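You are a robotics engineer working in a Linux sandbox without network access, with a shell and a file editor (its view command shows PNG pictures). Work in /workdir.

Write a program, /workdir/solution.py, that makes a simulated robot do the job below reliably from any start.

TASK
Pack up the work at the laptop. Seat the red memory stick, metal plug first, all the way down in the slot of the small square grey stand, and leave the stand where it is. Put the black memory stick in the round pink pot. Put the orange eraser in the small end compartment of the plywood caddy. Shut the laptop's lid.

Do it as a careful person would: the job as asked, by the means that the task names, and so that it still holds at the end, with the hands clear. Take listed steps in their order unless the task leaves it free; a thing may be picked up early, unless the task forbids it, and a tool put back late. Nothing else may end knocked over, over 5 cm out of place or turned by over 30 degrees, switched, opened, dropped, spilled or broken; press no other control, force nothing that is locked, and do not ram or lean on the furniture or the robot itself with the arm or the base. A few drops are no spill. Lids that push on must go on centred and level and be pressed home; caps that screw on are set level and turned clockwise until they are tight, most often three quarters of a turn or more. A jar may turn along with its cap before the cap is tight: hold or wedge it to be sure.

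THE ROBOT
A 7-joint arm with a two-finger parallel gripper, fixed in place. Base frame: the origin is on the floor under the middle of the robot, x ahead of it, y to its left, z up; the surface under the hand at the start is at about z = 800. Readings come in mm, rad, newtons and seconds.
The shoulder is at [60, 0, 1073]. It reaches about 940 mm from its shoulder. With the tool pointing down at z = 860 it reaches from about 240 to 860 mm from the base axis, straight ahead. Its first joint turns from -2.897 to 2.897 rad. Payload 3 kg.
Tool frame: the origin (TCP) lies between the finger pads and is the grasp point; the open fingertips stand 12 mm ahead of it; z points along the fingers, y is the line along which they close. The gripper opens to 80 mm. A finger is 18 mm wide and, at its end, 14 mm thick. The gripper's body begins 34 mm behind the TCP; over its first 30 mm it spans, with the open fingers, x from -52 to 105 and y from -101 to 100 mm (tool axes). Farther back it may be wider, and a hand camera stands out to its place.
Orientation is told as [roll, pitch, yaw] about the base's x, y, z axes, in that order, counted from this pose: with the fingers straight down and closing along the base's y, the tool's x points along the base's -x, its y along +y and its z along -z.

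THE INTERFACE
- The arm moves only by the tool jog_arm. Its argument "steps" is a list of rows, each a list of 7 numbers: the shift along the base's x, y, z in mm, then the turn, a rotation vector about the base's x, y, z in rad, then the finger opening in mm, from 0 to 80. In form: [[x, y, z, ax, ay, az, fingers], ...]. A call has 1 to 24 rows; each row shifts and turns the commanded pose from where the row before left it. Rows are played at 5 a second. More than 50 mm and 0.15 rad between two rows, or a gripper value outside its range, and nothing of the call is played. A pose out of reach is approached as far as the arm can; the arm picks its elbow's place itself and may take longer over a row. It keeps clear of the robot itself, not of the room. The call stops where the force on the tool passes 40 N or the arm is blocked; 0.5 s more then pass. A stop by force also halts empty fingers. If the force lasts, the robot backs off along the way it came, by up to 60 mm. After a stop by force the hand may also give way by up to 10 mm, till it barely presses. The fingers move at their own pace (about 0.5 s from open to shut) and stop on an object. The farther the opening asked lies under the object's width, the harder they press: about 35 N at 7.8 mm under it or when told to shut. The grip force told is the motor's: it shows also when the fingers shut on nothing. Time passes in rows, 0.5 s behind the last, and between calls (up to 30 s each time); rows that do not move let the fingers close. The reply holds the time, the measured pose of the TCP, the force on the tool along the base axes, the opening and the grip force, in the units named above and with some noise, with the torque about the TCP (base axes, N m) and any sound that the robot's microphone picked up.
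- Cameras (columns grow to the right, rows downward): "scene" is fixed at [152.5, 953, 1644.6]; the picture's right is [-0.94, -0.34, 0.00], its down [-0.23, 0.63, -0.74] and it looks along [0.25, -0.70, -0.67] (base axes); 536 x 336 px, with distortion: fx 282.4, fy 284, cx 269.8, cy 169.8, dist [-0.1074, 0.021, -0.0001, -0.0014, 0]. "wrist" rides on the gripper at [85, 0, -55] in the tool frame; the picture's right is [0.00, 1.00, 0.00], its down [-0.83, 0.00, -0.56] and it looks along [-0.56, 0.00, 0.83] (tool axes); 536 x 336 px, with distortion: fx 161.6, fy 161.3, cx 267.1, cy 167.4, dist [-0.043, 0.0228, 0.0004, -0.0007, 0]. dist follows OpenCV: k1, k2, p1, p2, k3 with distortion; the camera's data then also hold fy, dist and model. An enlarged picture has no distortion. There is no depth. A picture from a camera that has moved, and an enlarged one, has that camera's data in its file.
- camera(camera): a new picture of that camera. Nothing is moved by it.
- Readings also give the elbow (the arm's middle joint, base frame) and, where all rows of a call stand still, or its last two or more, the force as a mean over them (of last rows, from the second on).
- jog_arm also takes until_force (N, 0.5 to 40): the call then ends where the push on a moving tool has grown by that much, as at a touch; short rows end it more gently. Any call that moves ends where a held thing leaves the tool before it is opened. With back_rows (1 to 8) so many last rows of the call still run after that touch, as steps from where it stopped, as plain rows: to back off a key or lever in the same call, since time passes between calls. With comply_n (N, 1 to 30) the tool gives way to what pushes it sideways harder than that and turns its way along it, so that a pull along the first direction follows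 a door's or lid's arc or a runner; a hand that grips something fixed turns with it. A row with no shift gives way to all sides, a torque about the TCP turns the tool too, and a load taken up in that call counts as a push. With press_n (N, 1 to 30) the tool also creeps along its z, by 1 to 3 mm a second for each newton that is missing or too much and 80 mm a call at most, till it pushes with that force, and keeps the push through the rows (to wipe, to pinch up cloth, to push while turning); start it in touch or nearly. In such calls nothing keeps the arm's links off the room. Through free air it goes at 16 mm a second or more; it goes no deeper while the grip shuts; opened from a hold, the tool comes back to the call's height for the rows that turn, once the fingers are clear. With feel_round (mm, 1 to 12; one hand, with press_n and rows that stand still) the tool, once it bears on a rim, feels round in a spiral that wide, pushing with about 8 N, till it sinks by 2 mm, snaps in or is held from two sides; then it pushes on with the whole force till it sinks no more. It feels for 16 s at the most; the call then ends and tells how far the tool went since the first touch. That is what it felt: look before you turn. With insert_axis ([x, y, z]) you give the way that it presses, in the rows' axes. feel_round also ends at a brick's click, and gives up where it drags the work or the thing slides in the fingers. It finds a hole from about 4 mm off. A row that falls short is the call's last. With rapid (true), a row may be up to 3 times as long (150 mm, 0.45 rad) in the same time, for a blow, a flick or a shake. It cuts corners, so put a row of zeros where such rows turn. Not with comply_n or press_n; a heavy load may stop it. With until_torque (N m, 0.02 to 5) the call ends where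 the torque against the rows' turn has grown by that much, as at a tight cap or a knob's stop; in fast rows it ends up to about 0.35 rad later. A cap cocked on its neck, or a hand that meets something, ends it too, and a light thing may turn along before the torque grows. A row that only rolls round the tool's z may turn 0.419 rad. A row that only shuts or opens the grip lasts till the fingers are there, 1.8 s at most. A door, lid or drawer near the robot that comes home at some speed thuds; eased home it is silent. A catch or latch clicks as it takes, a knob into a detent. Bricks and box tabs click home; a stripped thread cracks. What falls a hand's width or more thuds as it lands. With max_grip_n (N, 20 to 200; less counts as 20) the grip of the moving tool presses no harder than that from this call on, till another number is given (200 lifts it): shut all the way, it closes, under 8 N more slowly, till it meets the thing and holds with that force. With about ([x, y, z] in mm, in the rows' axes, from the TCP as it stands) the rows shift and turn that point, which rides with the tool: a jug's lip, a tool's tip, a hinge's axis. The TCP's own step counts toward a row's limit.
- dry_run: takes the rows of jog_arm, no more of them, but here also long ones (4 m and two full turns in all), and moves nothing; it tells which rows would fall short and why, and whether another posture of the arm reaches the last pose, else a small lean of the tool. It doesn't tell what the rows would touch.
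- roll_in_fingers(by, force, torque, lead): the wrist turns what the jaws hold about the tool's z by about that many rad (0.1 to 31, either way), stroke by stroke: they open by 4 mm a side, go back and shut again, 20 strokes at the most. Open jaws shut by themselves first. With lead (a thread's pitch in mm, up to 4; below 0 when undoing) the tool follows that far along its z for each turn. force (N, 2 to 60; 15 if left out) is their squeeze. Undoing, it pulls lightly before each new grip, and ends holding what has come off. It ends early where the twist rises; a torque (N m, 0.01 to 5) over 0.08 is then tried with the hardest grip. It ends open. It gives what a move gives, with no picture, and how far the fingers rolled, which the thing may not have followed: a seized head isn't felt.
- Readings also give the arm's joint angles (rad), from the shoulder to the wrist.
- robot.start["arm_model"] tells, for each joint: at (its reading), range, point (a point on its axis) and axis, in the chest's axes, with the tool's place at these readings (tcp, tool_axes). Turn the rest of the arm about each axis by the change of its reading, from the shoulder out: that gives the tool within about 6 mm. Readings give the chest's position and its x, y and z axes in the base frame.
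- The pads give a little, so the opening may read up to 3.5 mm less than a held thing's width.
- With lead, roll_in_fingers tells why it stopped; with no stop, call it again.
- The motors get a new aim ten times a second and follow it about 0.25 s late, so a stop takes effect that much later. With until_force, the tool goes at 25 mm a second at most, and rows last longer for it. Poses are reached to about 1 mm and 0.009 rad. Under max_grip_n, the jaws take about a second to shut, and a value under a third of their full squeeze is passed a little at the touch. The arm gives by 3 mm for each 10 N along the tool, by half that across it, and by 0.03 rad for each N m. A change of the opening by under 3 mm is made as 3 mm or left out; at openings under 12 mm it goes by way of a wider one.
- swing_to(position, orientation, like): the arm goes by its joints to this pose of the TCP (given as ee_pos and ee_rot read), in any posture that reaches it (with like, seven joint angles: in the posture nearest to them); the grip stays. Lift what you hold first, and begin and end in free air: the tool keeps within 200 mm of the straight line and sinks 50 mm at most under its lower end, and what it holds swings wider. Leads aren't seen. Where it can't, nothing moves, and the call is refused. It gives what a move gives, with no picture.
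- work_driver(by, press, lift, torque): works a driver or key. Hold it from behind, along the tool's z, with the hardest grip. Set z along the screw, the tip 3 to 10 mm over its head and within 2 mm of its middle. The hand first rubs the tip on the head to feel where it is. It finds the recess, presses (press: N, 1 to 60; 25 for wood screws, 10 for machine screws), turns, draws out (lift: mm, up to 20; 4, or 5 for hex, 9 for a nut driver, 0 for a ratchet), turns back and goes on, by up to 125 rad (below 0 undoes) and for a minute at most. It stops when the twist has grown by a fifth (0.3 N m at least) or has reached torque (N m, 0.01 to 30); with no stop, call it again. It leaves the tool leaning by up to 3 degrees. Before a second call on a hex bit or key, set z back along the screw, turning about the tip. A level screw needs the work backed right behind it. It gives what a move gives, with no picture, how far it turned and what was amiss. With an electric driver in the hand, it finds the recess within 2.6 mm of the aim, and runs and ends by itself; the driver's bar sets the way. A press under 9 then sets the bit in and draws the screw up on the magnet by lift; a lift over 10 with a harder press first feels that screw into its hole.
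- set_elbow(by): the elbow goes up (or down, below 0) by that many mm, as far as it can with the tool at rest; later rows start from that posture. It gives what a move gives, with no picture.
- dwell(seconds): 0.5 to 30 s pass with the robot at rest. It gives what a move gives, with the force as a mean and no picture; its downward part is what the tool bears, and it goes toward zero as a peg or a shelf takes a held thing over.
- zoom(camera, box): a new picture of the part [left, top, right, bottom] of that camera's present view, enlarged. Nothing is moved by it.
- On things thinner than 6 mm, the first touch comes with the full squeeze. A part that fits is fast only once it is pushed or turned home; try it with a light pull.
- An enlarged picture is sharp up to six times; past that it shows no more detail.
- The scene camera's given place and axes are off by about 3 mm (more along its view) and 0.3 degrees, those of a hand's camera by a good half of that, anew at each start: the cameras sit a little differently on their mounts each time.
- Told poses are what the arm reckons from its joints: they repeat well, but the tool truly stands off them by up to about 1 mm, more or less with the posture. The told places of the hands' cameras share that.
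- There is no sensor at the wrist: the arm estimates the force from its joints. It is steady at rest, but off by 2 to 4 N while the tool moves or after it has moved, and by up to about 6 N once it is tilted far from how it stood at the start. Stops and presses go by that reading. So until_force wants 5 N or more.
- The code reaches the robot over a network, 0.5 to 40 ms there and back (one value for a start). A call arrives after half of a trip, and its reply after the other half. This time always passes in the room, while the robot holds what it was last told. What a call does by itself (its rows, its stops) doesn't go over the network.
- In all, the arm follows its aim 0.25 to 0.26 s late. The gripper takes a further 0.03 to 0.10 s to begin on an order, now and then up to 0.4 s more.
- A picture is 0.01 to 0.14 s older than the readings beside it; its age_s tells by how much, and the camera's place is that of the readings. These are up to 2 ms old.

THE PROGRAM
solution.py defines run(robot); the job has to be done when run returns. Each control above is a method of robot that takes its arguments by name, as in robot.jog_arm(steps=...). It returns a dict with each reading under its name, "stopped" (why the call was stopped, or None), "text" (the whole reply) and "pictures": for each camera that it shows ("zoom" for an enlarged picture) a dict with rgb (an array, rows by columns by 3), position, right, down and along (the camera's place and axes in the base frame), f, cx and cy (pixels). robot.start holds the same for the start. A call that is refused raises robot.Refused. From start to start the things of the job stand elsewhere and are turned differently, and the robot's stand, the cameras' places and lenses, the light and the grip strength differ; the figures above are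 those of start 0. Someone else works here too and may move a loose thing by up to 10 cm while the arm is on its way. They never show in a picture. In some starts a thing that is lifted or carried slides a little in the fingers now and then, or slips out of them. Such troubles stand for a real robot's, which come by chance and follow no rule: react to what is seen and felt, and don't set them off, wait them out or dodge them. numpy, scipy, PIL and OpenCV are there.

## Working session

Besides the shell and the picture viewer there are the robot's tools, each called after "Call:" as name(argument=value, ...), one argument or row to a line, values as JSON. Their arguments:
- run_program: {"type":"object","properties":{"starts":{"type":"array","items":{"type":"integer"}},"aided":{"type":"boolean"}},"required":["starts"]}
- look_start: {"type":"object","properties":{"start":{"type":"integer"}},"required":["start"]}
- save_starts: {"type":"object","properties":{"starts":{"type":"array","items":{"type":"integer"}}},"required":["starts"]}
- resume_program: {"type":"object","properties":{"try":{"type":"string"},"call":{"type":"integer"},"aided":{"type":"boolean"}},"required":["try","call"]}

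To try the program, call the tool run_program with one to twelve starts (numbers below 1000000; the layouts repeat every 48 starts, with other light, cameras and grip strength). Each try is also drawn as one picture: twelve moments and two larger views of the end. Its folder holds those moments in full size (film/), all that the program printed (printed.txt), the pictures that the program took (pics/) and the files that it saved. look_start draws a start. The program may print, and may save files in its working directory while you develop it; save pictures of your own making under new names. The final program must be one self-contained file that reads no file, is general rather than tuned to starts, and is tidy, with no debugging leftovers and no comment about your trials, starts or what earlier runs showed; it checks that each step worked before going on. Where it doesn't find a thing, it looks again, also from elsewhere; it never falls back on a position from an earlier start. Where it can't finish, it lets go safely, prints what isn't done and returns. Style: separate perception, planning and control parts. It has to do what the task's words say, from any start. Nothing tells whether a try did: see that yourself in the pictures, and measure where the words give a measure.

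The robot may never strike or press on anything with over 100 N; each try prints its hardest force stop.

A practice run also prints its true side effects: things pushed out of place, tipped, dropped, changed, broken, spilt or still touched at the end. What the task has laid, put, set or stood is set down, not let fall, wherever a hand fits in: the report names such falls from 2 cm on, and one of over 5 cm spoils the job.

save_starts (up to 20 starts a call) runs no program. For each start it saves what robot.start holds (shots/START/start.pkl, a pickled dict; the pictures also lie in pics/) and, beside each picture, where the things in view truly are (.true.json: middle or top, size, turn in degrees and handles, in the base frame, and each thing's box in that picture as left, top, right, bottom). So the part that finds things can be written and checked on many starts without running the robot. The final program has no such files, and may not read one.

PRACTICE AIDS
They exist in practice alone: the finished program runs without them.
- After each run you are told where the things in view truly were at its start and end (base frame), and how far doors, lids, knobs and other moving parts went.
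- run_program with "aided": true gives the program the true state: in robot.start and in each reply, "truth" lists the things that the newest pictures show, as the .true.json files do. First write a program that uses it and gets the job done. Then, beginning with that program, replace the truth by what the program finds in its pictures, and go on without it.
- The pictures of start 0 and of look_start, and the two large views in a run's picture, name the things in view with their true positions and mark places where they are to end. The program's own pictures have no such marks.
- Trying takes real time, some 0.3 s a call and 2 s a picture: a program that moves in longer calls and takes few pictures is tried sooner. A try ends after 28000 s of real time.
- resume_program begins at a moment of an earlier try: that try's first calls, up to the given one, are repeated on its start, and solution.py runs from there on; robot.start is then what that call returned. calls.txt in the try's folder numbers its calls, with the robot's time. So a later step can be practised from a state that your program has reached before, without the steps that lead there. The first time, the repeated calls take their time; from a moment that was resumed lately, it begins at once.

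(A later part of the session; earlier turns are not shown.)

```bash
cd /workdir && ls && wc -l src/*.py dev/*.py dev/a1/* && cat src/10_head.py src/20_robot.py
```

```text
dev
pics
runs
shots
solution.py
src
start0
view
  141 src/10_head.py
  124 src/20_robot.py
  132 src/30_things.py
   72 src/40_view.py
  576 src/50_plan.py
   94 src/60_arm.py
   46 dev/base.py
   28 dev/c1.py
   21 dev/ex1.py
   18 dev/ex2.py
   37 dev/ex3.py
   20 dev/ex4.py
   16 dev/ex5.py
   13 dev/exh.py
   18 dev/grid.py
   18 dev/kin.py
   11 dev/lib.py
    6 dev/m.py
    3 dev/mk.py
   18 dev/mont.py
   24 dev/ortho.py
    9 dev/pv.py
    6 dev/t1.py
   36 dev/t10.py
   37 dev/t11.py
   21 dev/t2.py
   29 dev/t3.py
   13 dev/t4.py
   16 dev/t5.py
   10 dev/t6.py
   22 dev/t7.py
   17 dev/t8.py
   10 dev/t9.py
   10 dev/tab.py
   15 dev/tab2.py
   23 dev/truth.py
  161 dev/a1/job.py
   21 dev/a1/only_red.py
   24 dev/a1/probe.py
 1916 total
"""Pack up the work at the laptop.

The red memory stick is seated in its stand, the black one goes into the pot, the eraser
into the end compartment of the caddy, and the laptop's lid is shut.

Parts: geometry, the robot's model, perception, planning, control, and the job itself.
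Lengths are in mm and angles in rad, in the robot's base frame unless a name says otherwise.
"""
from dataclasses import dataclass, field, replace

import cv2
import numpy as np
from scipy import ndimage
from scipy.optimize import least_squares
from scipy.spatial.transform import Rotation

# ======================================================================================
# Geometry
# ======================================================================================

TABLE = 800.0
UP = np.array([0.0, 0.0, 1.0])
TOOL_DOWN = np.diag([-1.0, 1.0, -1.0])
rad = np.radians


def dot(a, b):
    return (a * b).sum(-1)


def norm(v):
    return np.linalg.norm(v, axis=-1)


def unit(v):
    return v / norm(v)[..., None]


def wrap(angle, period=2 * np.pi):
    return (angle + period / 2) % period - period / 2


def turn(axis, angle):
    """Rotation matrix (or matrices) about an axis."""
    return Rotation.from_rotvec(np.asarray(angle, float)[..., None] * np.asarray(axis, float)).as_matrix()


def turn_x(angle):
    return turn([1, 0, 0], angle)


def turn_y(angle):
    return turn([0, 1, 0], angle)


def turn_z(angle):
    return turn([0, 0, 1], angle)


def rotvec(matrix):
    return Rotation.from_matrix(matrix).as_rotvec()


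def heading(v):
    return np.arctan2(v[..., 1], v[..., 0])


def level(angle):
    """The level unit vector with this heading."""
    return np.stack([np.cos(angle), np.sin(angle), np.zeros_like(angle)], -1)


def grid(*axes):
    """Every combination of the given values, one flat array for each axis."""
    return [g.ravel() for g in np.meshgrid(*axes, indexing="ij")]


@dataclass
class Pose:
    """A place and its axes (columns of R); both may carry leading batch dimensions."""
    p: np.ndarray
    R: np.ndarray

    @staticmethod
    def flat(x, y, z, yaw):
        return Pose(np.array([x, y, z], float), turn_z(yaw))

    @property
    def yaw(self):
        return heading(self.R[..., 0])

    def __matmul__(self, other):
        return Pose(self.p + (self.R @ other.p[..., None])[..., 0], self.R @ other.R)

    def __getitem__(self, index):
        return Pose(self.p[index], self.R[index])

    def inverse(self):
        back = np.swapaxes(self.R, -1, -2)
        return Pose(-(back @ self.p[..., None])[..., 0], back)

    def place(self, points):
        """Points of this frame in the parent frame."""
        points = np.asarray(points, float)
        if self.p.ndim == 1:
            return points @ self.R.T + self.p
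        return points @ np.swapaxes(self.R, -1, -2) + self.p[..., None, :]

    def local(self, points):
        return (np.asarray(points, float) - self.p) @ self.R

    def shifted(self, by):
        return Pose(self.p + by, self.R)

    def towards(self, other, shares):
        """Poses on the straight way to another."""
        shares = np.asarray(shares, float)
        turns = turn(rotvec(other.R @ self.R.T), shares)
        return Pose(self.p + shares[:, None] * (other.p - self.p), turns @ self.R)

    def gap(self, other):
        """Distance and angle to another pose."""
        return norm(other.p - self.p), norm(rotvec(other.R @ self.R.T))


@dataclass
class Box:
    pose: Pose
    half: np.ndarray

    @staticmethod
    def spanning(frame, low, high):
        low, high = np.array(low, float), np.array(high, float)
        return Box(Pose(frame.place((low + high) / 2), frame.R), (high - low) / 2)

    def distance(self, points):
        excess = np.abs(self.pose.local(points)) - self.half
        return norm(np.maximum(excess, 0)) + np.minimum(excess.max(-1), 0)

    def corners(self):
        return self.pose.place(np.stack(grid(*[[-1, 1]] * 3), -1) * self.half)


# ======================================================================================
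# Models: the robot's kinematics and outline
# ======================================================================================

SHOULDER = np.array([60.0, 0.0, 1073.0])
UPPER_ARM, FOREARM, ELBOW_KINK, WRIST_OFFSET, TOOL_LENGTH = 316.0, 384.0, 82.5, 88.0, 207.0
JOINT_LOW = np.array([-2.862, -1.728, -2.862, 0.105, -2.862, -0.576, -3.648])
JOINT_HIGH = np.array([2.862, 1.728, 2.862, 3.037, 2.862, 3.124, 2.077])
FINGER_TIP, FINGER_HALF_WIDTH, WIDE_OPEN = 12.0, 9.0, 80.0
CAMERA_IN_TOOL = Pose(np.array([85.0, 0.0, -55.0]),
                      np.array([[0.0, -0.827, -0.562], [1.0, 0.0, 0.0], [0.0, -0.562, 0.827]]))


def arm_frames(joints):
    """The tool's pose and the arm's axes and joint centres, for joint angles (..., 7)."""
    joints = np.moveaxis(np.asarray(joints, float), -1, 0)[..., None]
    c, s = np.cos(joints), np.sin(joints)
    shoulder_axis = np.concatenate([-s[0], c[0], 0 * s[0]], -1)
    upper = np.concatenate([c[0] * s[1], s[0] * s[1], c[1]], -1)
    elbow_axis = c[2] * shoulder_axis + s[2] * np.cross(upper, shoulder_axis)
    kink = np.cross(elbow_axis, upper)
    fore = c[3] * upper + s[3] * kink
    elbow = SHOULDER + UPPER_ARM * upper + ELBOW_KINK * kink
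    wrist = elbow + FOREARM * fore - ELBOW_KINK * np.cross(elbow_axis, fore)
    wrist_axis = c[4] * elbow_axis + s[4] * np.cross(fore, elbow_axis)
    z = c[5] * fore + s[5] * np.cross(wrist_axis, fore)
    offset = np.cross(z, wrist_axis)
    x = -c[6] * offset - s[6] * np.cross(z, offset)
    tool = Pose(wrist + WRIST_OFFSET * offset + TOOL_LENGTH * z, np.stack([x, np.cross(z, x), z], -1))
    return tool, dict(elbow=elbow, elbow_axis=elbow_axis, fore=fore, wrist=wrist,
                      wrist_axis=wrist_axis, offset=offset, z=z)


def postures(tool, last_joint):
    """Joint angles (N, M, 7) for N tool poses, four for each value of the last joint; NaN if none."""
    def angle_about(axis, start, end):
        return np.arctan2(dot(np.cross(start, end), axis), dot(start, end))

    x, y, z = (tool.R[:, None, :, k] for k in range(3))
    q7 = np.broadcast_to(last_joint, (len(tool.p), np.shape(last_joint)[-1]))
    offset = -np.cos(q7)[..., None] * x + np.sin(q7)[..., None] * y
    span = tool.p[:, None] - TOOL_LENGTH * z - WRIST_OFFSET * offset - SHOULDER
    a = 2 * (UPPER_ARM * FOREARM - ELBOW_KINK ** 2)
    b = 2 * ELBOW_KINK * (UPPER_ARM + FOREARM)
    rest = dot(span, span) - UPPER_ARM ** 2 - FOREARM ** 2 - 2 * ELBOW_KINK ** 2
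    found = []
    with np.errstate(invalid="ignore", divide="ignore"):
        q4 = np.arctan2(b, a) + np.arccos(rest / np.hypot(a, b))
        c4, s4 = np.cos(q4)[..., None], np.sin(q4)[..., None]
        along = UPPER_ARM * c4 + ELBOW_KINK * s4 + FOREARM
        across = -UPPER_ARM * s4 + ELBOW_KINK * (c4 - 1)
        spread = np.arccos(along[..., 0] / np.hypot(dot(offset, span), dot(z, span)))
        for side in (1, -1):
            q6 = wrap(np.arctan2(dot(offset, span), dot(z, span)) + side * spread - 1.3) + 1.3
            fore = np.cos(q6)[..., None] * z + np.sin(q6)[..., None] * offset
            normal = (span - along * fore) / across
            elbow_axis = np.cross(fore, normal)
            upper = c4 * fore - s4 * normal
            q5 = angle_about(fore, elbow_axis, np.cross(offset, z))
            for lean in (1, -1):
                q1 = heading(lean * upper)
                q2 = lean * np.arccos(np.clip(upper[..., 2], -1, 1))
                q3 = angle_about(upper, level(q1 + np.pi / 2), elbow_axis)
                found.append(np.stack([q1, q2, q3, q4, q5, q6, q7], -1))
    found = np.concatenate(found, 1)
    found[~((found > JOINT_LOW) & (found < JOINT_HIGH)).all(-1)] = np.nan
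    return found


# Upright capsules (place, bottom, top, radius): the column, the shoulder, the mast and its head.
OWN_POSTS = (((60, 0), 740, 1073, 75), ((60, 0), 1073, 1073, 105), ((-165, 158), 740, 1500, 66),
             ((-135, 155), 1500, 1600, 125))


def _row(start, end, count, radius):
    return np.c_[np.linspace(start, end, count), np.full(count, radius)]


HAND_SPHERES = np.vstack([
    _row((0, -82, -53), (0, 82, -53), 11, 20), _row((0, -75, -80), (0, 75, -80), 7, 27),
    _row((14, -94, -39), (14, 94, -39), 24, 5.5), _row((-14, -94, -39), (-14, 94, -39), 24, 5.5),
    _row((0, 50, -112), (0, 92, -104), 3, 13),                                    # cable
    _row((0, 0, -122), (0, 0, -250), 5, 46), _row((-14, -66, -128), (14, -66, -128), 2, 25),
    _row((32, 0, -94), (78, 0, -76), 6, 7),                                       # camera's stalk
    _row((91, -5, -65), (91, 5, -65), 2, 17),                                     # camera
    _row((-46, -11, -51), (-46, 11, -51), 4, 8), _row((-41, -6, -66), (-41, 6, -66), 2, 16)])


def finger_spheres(opening):
    """Spheres (x, y, z, radius) along both fingers, in the tool's frame."""
    one = np.array([(x, opening / 2 + y, z, r) for x in (-4, 4) for y, z, r in
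                    ((5, 7, 5), (9, 7, 5), (7, -2, 7), (14, -12, 6), (18, -25, 8))])
    return np.vstack([one, one * [1, -1, 1, 1]])


def arm_spheres(joints):
    """Centres (..., K, 3) and radii (K) that cover the arm from its elbow to its wrist."""
    _, f = arm_frames(joints)
    wrist, fore, side = f["wrist"], f["fore"], f["wrist_axis"]
    parts = [(wrist - 8 * side, 52), (wrist + 44 * f["offset"], 50), (wrist + 60 * side, 48),
             (wrist + 88 * f["offset"] - 38 * f["z"], 48),
             (wrist - 55 * fore + 80 * side, 40), (wrist - 105 * fore + 90 * side, 38),
             (wrist - 155 * fore + 68 * side, 45), (wrist - 205 * fore + 20 * side, 58),
             (wrist - 260 * fore, 58), (wrist - 320 * fore, 60),
             (f["elbow"] + 50 * f["elbow_axis"], 62), (f["elbow"] - 50 * f["elbow_axis"], 62)]
    return np.stack([c for c, _ in parts], -2), np.array([r for _, r in parts], float)


def self_clearance(centres, radii):
    """Least distance of spheres from the robot's own column, shoulder and mast."""
    least = np.inf
    for (x, y), low, high, radius in OWN_POSTS:
        along = centres[..., 2] - np.clip(centres[..., 2], low, high)
        least = np.minimum(least, np.sqrt((centres[..., 0] - x) ** 2 + (centres[..., 1] - y) ** 2 + along ** 2) - radius)
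    return (least - radii).min(-1)


def shoulder_clearance(joints, centres, radii):
    """Least distance of spheres from the shoulder's housing, which turns with the first joint."""
    axis, offset = level(joints[..., :1] + np.pi / 2), centres - SHOULDER
    along = np.clip(dot(offset, axis), -90, 90)
    return (norm(offset - along[..., None] * axis) - 64 - radii).min(-1)
```

```bash
cd /workdir && cat src/30_things.py src/40_view.py src/60_arm.py
```

```text
# ======================================================================================
# Models: the things
# ======================================================================================

@dataclass(frozen=True)
class Shape:
    """A small thing to be carried. Its frame lies in the middle of its coloured part, x lengthwise."""
    name: str
    colour: str
    half: tuple          # half sizes of the coloured part
    rounding: float      # radius of that part's edges
    ends: tuple          # x of the two ends of the whole thing
    holdable: tuple      # range of x over which the jaws may take it

    @property
    def middle(self):
        return np.array([sum(self.ends) / 2, 0.0, 0.0])

    def outline(self):
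        """Points along the long edges, as spheres."""
        x, y, z = grid(np.linspace(*self.ends, 7), [-1, 1], [-1, 1])
        slim = np.where((x < self.holdable[0] - 1) | (x > self.holdable[1] + 1), 0.72, 1.0)
        return np.c_[x, y * self.half[1] * slim, z * self.half[2] * slim, np.zeros_like(x)]

    def box(self, pose):
        _, y, z = self.half
        return Box.spanning(pose, (self.ends[0], -y, -z), (self.ends[1], y, z))


# A stick's x points to its plug, the eraser's to its bare end.
RED_STICK = Shape("red stick", "red", (15.5, 8.0, 4.0), 1.8, (-22.5, 27.5), (-15.5, 15.5))
BLACK_STICK = replace(RED_STICK, name="black stick", colour="black")
ERASER = Shape("eraser", "orange", (19.0, 11.0, 6.0), 0.5, (-20.5, 41.5), (-20.5, 41.5))
CARRIED = (RED_STICK, BLACK_STICK, ERASER)
PLUG_LENGTH = 12.0

# The stand's frame lies in the mouth of its slot, x along the slot.
STAND_HALF, STAND_HEIGHT, SLOT_HALF = (25.0, 20.0), 16.0, (6.35, 2.55)
# The pot's and the caddy's frames lie on the table; the caddy's x points to its small end compartment.
POT_HEIGHT, POT_RADIUS, POT_MOUTH, POT_FLOOR = 45.0, 27.0, 20.0, 3.0
CADDY_HALF, CADDY_HEIGHT, CADDY_WALL, CADDY_FLOOR = (150.0, 68.5), 66.0, 3.0, 4.0
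CADDY_DIVIDERS = (6.0, 60.0, 81.0)
COMPARTMENT = ((82.5, -65.5), (147.0, 65.5))
# The laptop's frame lies in the middle of its hinge, x towards its back.
LAPTOP_HALF_WIDTH, LAPTOP_DEPTH, HINGE_HEIGHT, LID_BACK = 155.0, 218.0, 12.0, 4.0
# The bench's frame lies on its back edge, x into the wall.
FITTING_DEPTH, SHELF_DEPTH, SHELF_HEIGHT = 32.0, 250.0, 415.0


def lid_frame(laptop, angle):
    """x runs from the hinge to the lid's free edge, z out of the screen."""
    return laptop @ Pose(np.zeros(np.shape(angle) + (3,)), turn_y(np.pi + angle))


def stand_box(stand):
    return Box.spanning(stand, (-STAND_HALF[0], -STAND_HALF[1], -STAND_HEIGHT), (*STAND_HALF, 0))


def laptop_base_box(laptop):
    return Box.spanning(laptop, (-LAPTOP_DEPTH, -LAPTOP_HALF_WIDTH, -HINGE_HEIGHT), (4, LAPTOP_HALF_WIDTH, -2))


def caddy_boxes(caddy):
    """The walls of the end compartment, the rest as a block, and the pliers and the coil that stand in it."""
    (x0, _), (x1, y1) = COMPARTMENT
    length, width = CADDY_HALF
    spans = [((-length, -width, 0), (x0, width, CADDY_HEIGHT)),
             ((x1, -width, 0), (length, width, CADDY_HEIGHT)),
             ((x0, y1, 0), (x1, width, CADDY_HEIGHT)), ((x0, -width, 0), (x1, -y1, CADDY_HEIGHT)),
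             ((7, -width, 0), (61, -47, 120))]
    spans += [((60, -half, 0), (79, half, top)) for half, top in ((20, 128), (35, 124), (48, 116), (62, 104))]
    return [Box.spanning(caddy, *span) for span in spans]


def pot_boxes(pot):
    """The pot's wall as eight staves."""
    return [Box.spanning(pot @ Pose.flat(0, 0, 0, a), (POT_MOUTH, -11, 0), (POT_RADIUS, 11, POT_HEIGHT))
            for a in np.arange(8) * np.pi / 4]


@dataclass
class FloorPlan:
    """Maps of the bench top that tell for each cell how far it lies from something."""
    origin: np.ndarray
    cell: float
    to_covered: np.ndarray      # from anything but bare wood
    layers: list                # (from clutter of a kind, the height of that kind's top), the lowest kind first

    def read(self, layer, points):
        index = np.rint((points[..., :2] - self.origin) / self.cell).astype(int)
        index = np.clip(index, 0, np.array(layer.shape) - 1)
        return layer[index[..., 0], index[..., 1]]


@dataclass
class Scene:
    """Where things are thought to be, by name; a thing in the hand or not yet found has no entry."""
    poses: dict = field(default_factory=dict)
    lid_angle: float = rad(100)
    plan: FloorPlan = None
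    wall_fittings: list = field(default_factory=list)

    def obstacles(self, without=()):
        known = {name: pose for name, pose in self.poses.items() if name not in without}
        boxes = [shape.box(known[shape.name]) for shape in CARRIED if shape.name in known]
        if "stand" in known:
            boxes.append(stand_box(known["stand"]))
        if "pot" in known:
            boxes += pot_boxes(known["pot"])
        if "caddy" in known:
            boxes += caddy_boxes(known["caddy"])
        if "laptop" in known:
            boxes.append(laptop_base_box(known["laptop"]))
            if "lid" not in without:
                boxes.append(Box.spanning(lid_frame(known["laptop"], self.lid_angle),
                                          (0, -LAPTOP_HALF_WIDTH, -LID_BACK), (LAPTOP_DEPTH, LAPTOP_HALF_WIDTH, 3)))
        if "bench" in known:
            boxes += [Box.spanning(known["bench"], (-depth, -3000, low), (500, 3000, 1500))
                      for depth, low in ((0, -500), (SHELF_DEPTH, SHELF_HEIGHT))]
        return boxes + self.wall_fittings

    def support_heights(self, point):
        """Heights of the surfaces on which a thing near this point may rest."""
        tops = [TABLE]
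        for name, outline in (("stand", stand_box), ("laptop", laptop_base_box)):
            if name in self.poses:
                box = outline(self.poses[name])
                if box.distance(np.r_[point[:2], box.pose.p[2]]) < 8:
                    tops.append(box.pose.p[2] + box.half[2])
        return tops


# ======================================================================================
# Perception: pictures
# ======================================================================================

@dataclass
class Lens:
    focal: np.ndarray
    centre: np.ndarray
    distortion: tuple
    size: tuple

    @staticmethod
    def of(picture):
        rows, columns, _ = picture["rgb"].shape
        return Lens(np.array([picture["f"], picture.get("fy", picture["f"])], float),
                    np.array([picture["cx"], picture["cy"]], float),
                    tuple(picture.get("dist", (0, 0))[:2]), (columns, rows))

    def _stretch(self, slopes):
        k1, k2 = self.distortion
        r2 = np.minimum(dot(slopes, slopes), 6.0)[..., None]
        return 1 + k1 * r2 + k2 * r2 ** 2

    def pixels(self, points):
        """Where points of the camera's frame show; far outside the picture for those behind it."""
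        slopes = points[..., :2] / np.maximum(points[..., 2:], 1e-3)
        return self.centre + self.focal * slopes * self._stretch(slopes)

    def rays(self, pixels):
        slopes = seen = (np.asarray(pixels, float) - self.centre) / self.focal
        for _ in range(12 if any(self.distortion) else 0):
            slopes = seen / self._stretch(slopes)
        return np.concatenate([slopes, np.ones_like(slopes[..., :1])], -1)

    def shows(self, pixels, margin=0):
        return ((pixels >= margin) & (pixels <= np.array(self.size) - 1 - margin)).all(-1)

    def window(self, point, radius):
        """The part of the picture to enlarge so that it shows this much round a point of the camera's frame."""
        around = self.pixels(point + radius * np.vstack([np.eye(3), -np.eye(3)]))
        size = np.array(self.size, float)
        extent = size * np.clip((np.ptp(around, axis=0) / size).max(), 1 / 6, 1)
        corner = np.clip(around.mean(0) - extent / 2, 0, size - extent)
        return np.r_[corner, corner + extent]


class View:
    """One picture with its camera, and the tool's pose if the hand's camera took it."""

    def __init__(self, picture, tool=None, opening=WIDE_OPEN):
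        self.rgb = picture["rgb"]
        self.lens = Lens.of(picture)
        axes = np.array([picture[k] for k in ("right", "down", "along")], float).T
        self.camera = Pose(np.array(picture["position"], float), Rotation.from_matrix(axes).as_matrix())
        self.tool, self.opening = tool, opening

    def pixels(self, points):
        return self.lens.pixels(self.camera.local(points))

    def shows(self, points, margin=0):
        return self.lens.shows(self.pixels(points), margin)

    def on_level(self, pixels, height):
        """The points at this height that these pixels show."""
        rays = self.lens.rays(pixels) @ self.camera.R.T
        return self.camera.p + rays * ((height - self.camera.p[2]) / np.minimum(rays[..., 2], -0.02))[..., None]

    def scale(self, point):
        """Pixels for each mm at this point."""
        return self.lens.focal[0] / max(self.camera.local(point)[2], 1.0)


# ======================================================================================
# Control
# ======================================================================================

class Arm:
    """The robot's controls. It keeps track of the commanded pose, from which all rows are counted."""
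    ROWS_IN_CALL, TURN_IN_ROW, TURN_IN_SWING = 24, 0.1, 0.9

    def __init__(self, robot):
        self.robot = robot
        self._read(robot.start)
        self.aim, self.opening = self.tool, self.width
        self.lens = Lens.of(robot.start["pictures"]["wrist"])

    def _read(self, reply):
        attitude = Rotation.from_euler("xyz", reply["ee_rot"]).as_matrix() @ TOOL_DOWN
        self.tool = Pose(np.array(reply["ee_pos"], float), attitude)
        self.joints = np.array(reply["joint angles"], float)
        self.force = np.array(reply.get("mean force", reply["ft_force"]), float)
        self.width = float(reply["width"])

    def _call(self, control, **arguments):
        try:
            reply = getattr(self.robot, control)(**arguments)
        except self.robot.Refused as refusal:
            raise NoWay(f"the robot refused to move ({refusal})")
        if "ee_pos" in reply:
            self._read(reply)
        return reply

    def follow(self, path, **options):
        """Plays one row for each pose of the path. Tells whether the tool got to its end."""
        for begin in range(0, len(path.p), self.ROWS_IN_CALL):
            part = path[begin:begin + self.ROWS_IN_CALL]
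            places, attitudes = np.vstack([self.aim.p, part.p]), np.concatenate([self.aim.R[None], part.R])
            turns = rotvec(attitudes[1:] @ np.swapaxes(attitudes[:-1], 1, 2))
            rows = np.c_[np.diff(places, axis=0), turns, np.full(len(turns), self.opening)]
            reply = self._call("jog_arm", steps=rows.tolist(), **options)
            if reply["stopped"]:
                on_line = "on the row's line" in reply["stopped"]
                self.aim = nearest_on(Pose(places, attitudes), self.tool.p) if on_line else self.tool
                return False
            self.aim = part[-1]
        return True

    def line(self, goal, step=15.0, **options):
        """Goes straight to a pose. Tells whether the tool got there."""
        distance, angle = self.aim.gap(goal)
        rows = int(np.ceil(max(distance / step, angle / self.TURN_IN_ROW, 1)))
        return self.follow(self.aim.towards(goal, np.arange(1, rows + 1) / rows), **options)

    def shift(self, by, step=15.0, **options):
        return self.line(self.aim.shifted(by), step, **options)

    def rest(self, rows=2):
        self.follow(self.aim.towards(self.aim, np.zeros(rows)))

    def set_opening(self, opening):
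        if abs(opening - self.opening) > 0.5:
            self.opening = float(opening)
            self.rest(3)

    def swing(self, goal):
        """Goes to a posture on the straight way between the joint angles."""
        start = self.joints
        parts = int(np.ceil(np.abs(goal - start).max() / self.TURN_IN_SWING))
        for share in np.arange(1, parts + 1) / max(parts, 1):
            joints = start + share * (goal - start)
            tool, _ = arm_frames(joints)
            angles = Rotation.from_matrix(tool.R @ TOOL_DOWN).as_euler("xyz")
            reply = self._call("swing_to", position=tool.p.tolist(), orientation=angles.tolist(), like=joints.tolist())
            self.aim = self.tool if reply["stopped"] else tool
            if reply["stopped"]:
                raise NoWay("the arm was stopped on its way")

    def photo(self, camera="wrist"):
        picture = self._call("camera", camera=camera)["pictures"][camera]
        return View(picture, self.tool, self.width) if camera == "wrist" else View(picture)

    def close_up(self, point, radius):
        """An enlarged picture from the hand's camera that shows this much round a point."""
        box = self.lens.window((self.tool @ CAMERA_IN_TOOL).local(point), radius)
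        picture = self._call("zoom", camera="wrist", box=box.tolist())["pictures"]["zoom"]
        return View(picture, self.tool, self.width)


def nearest_on(path, point):
    """The pose on a path that lies nearest to a point."""
    steps = np.diff(path.p, axis=0)
    shares = np.clip(dot(point - path.p[:-1], steps) / np.maximum(dot(steps, steps), 1e-9), 0, 1)
    k = norm(path.p[:-1] + shares[:, None] * steps - point).argmin()
    return path[k].towards(path[k + 1], shares[k:k + 1])[0]
```

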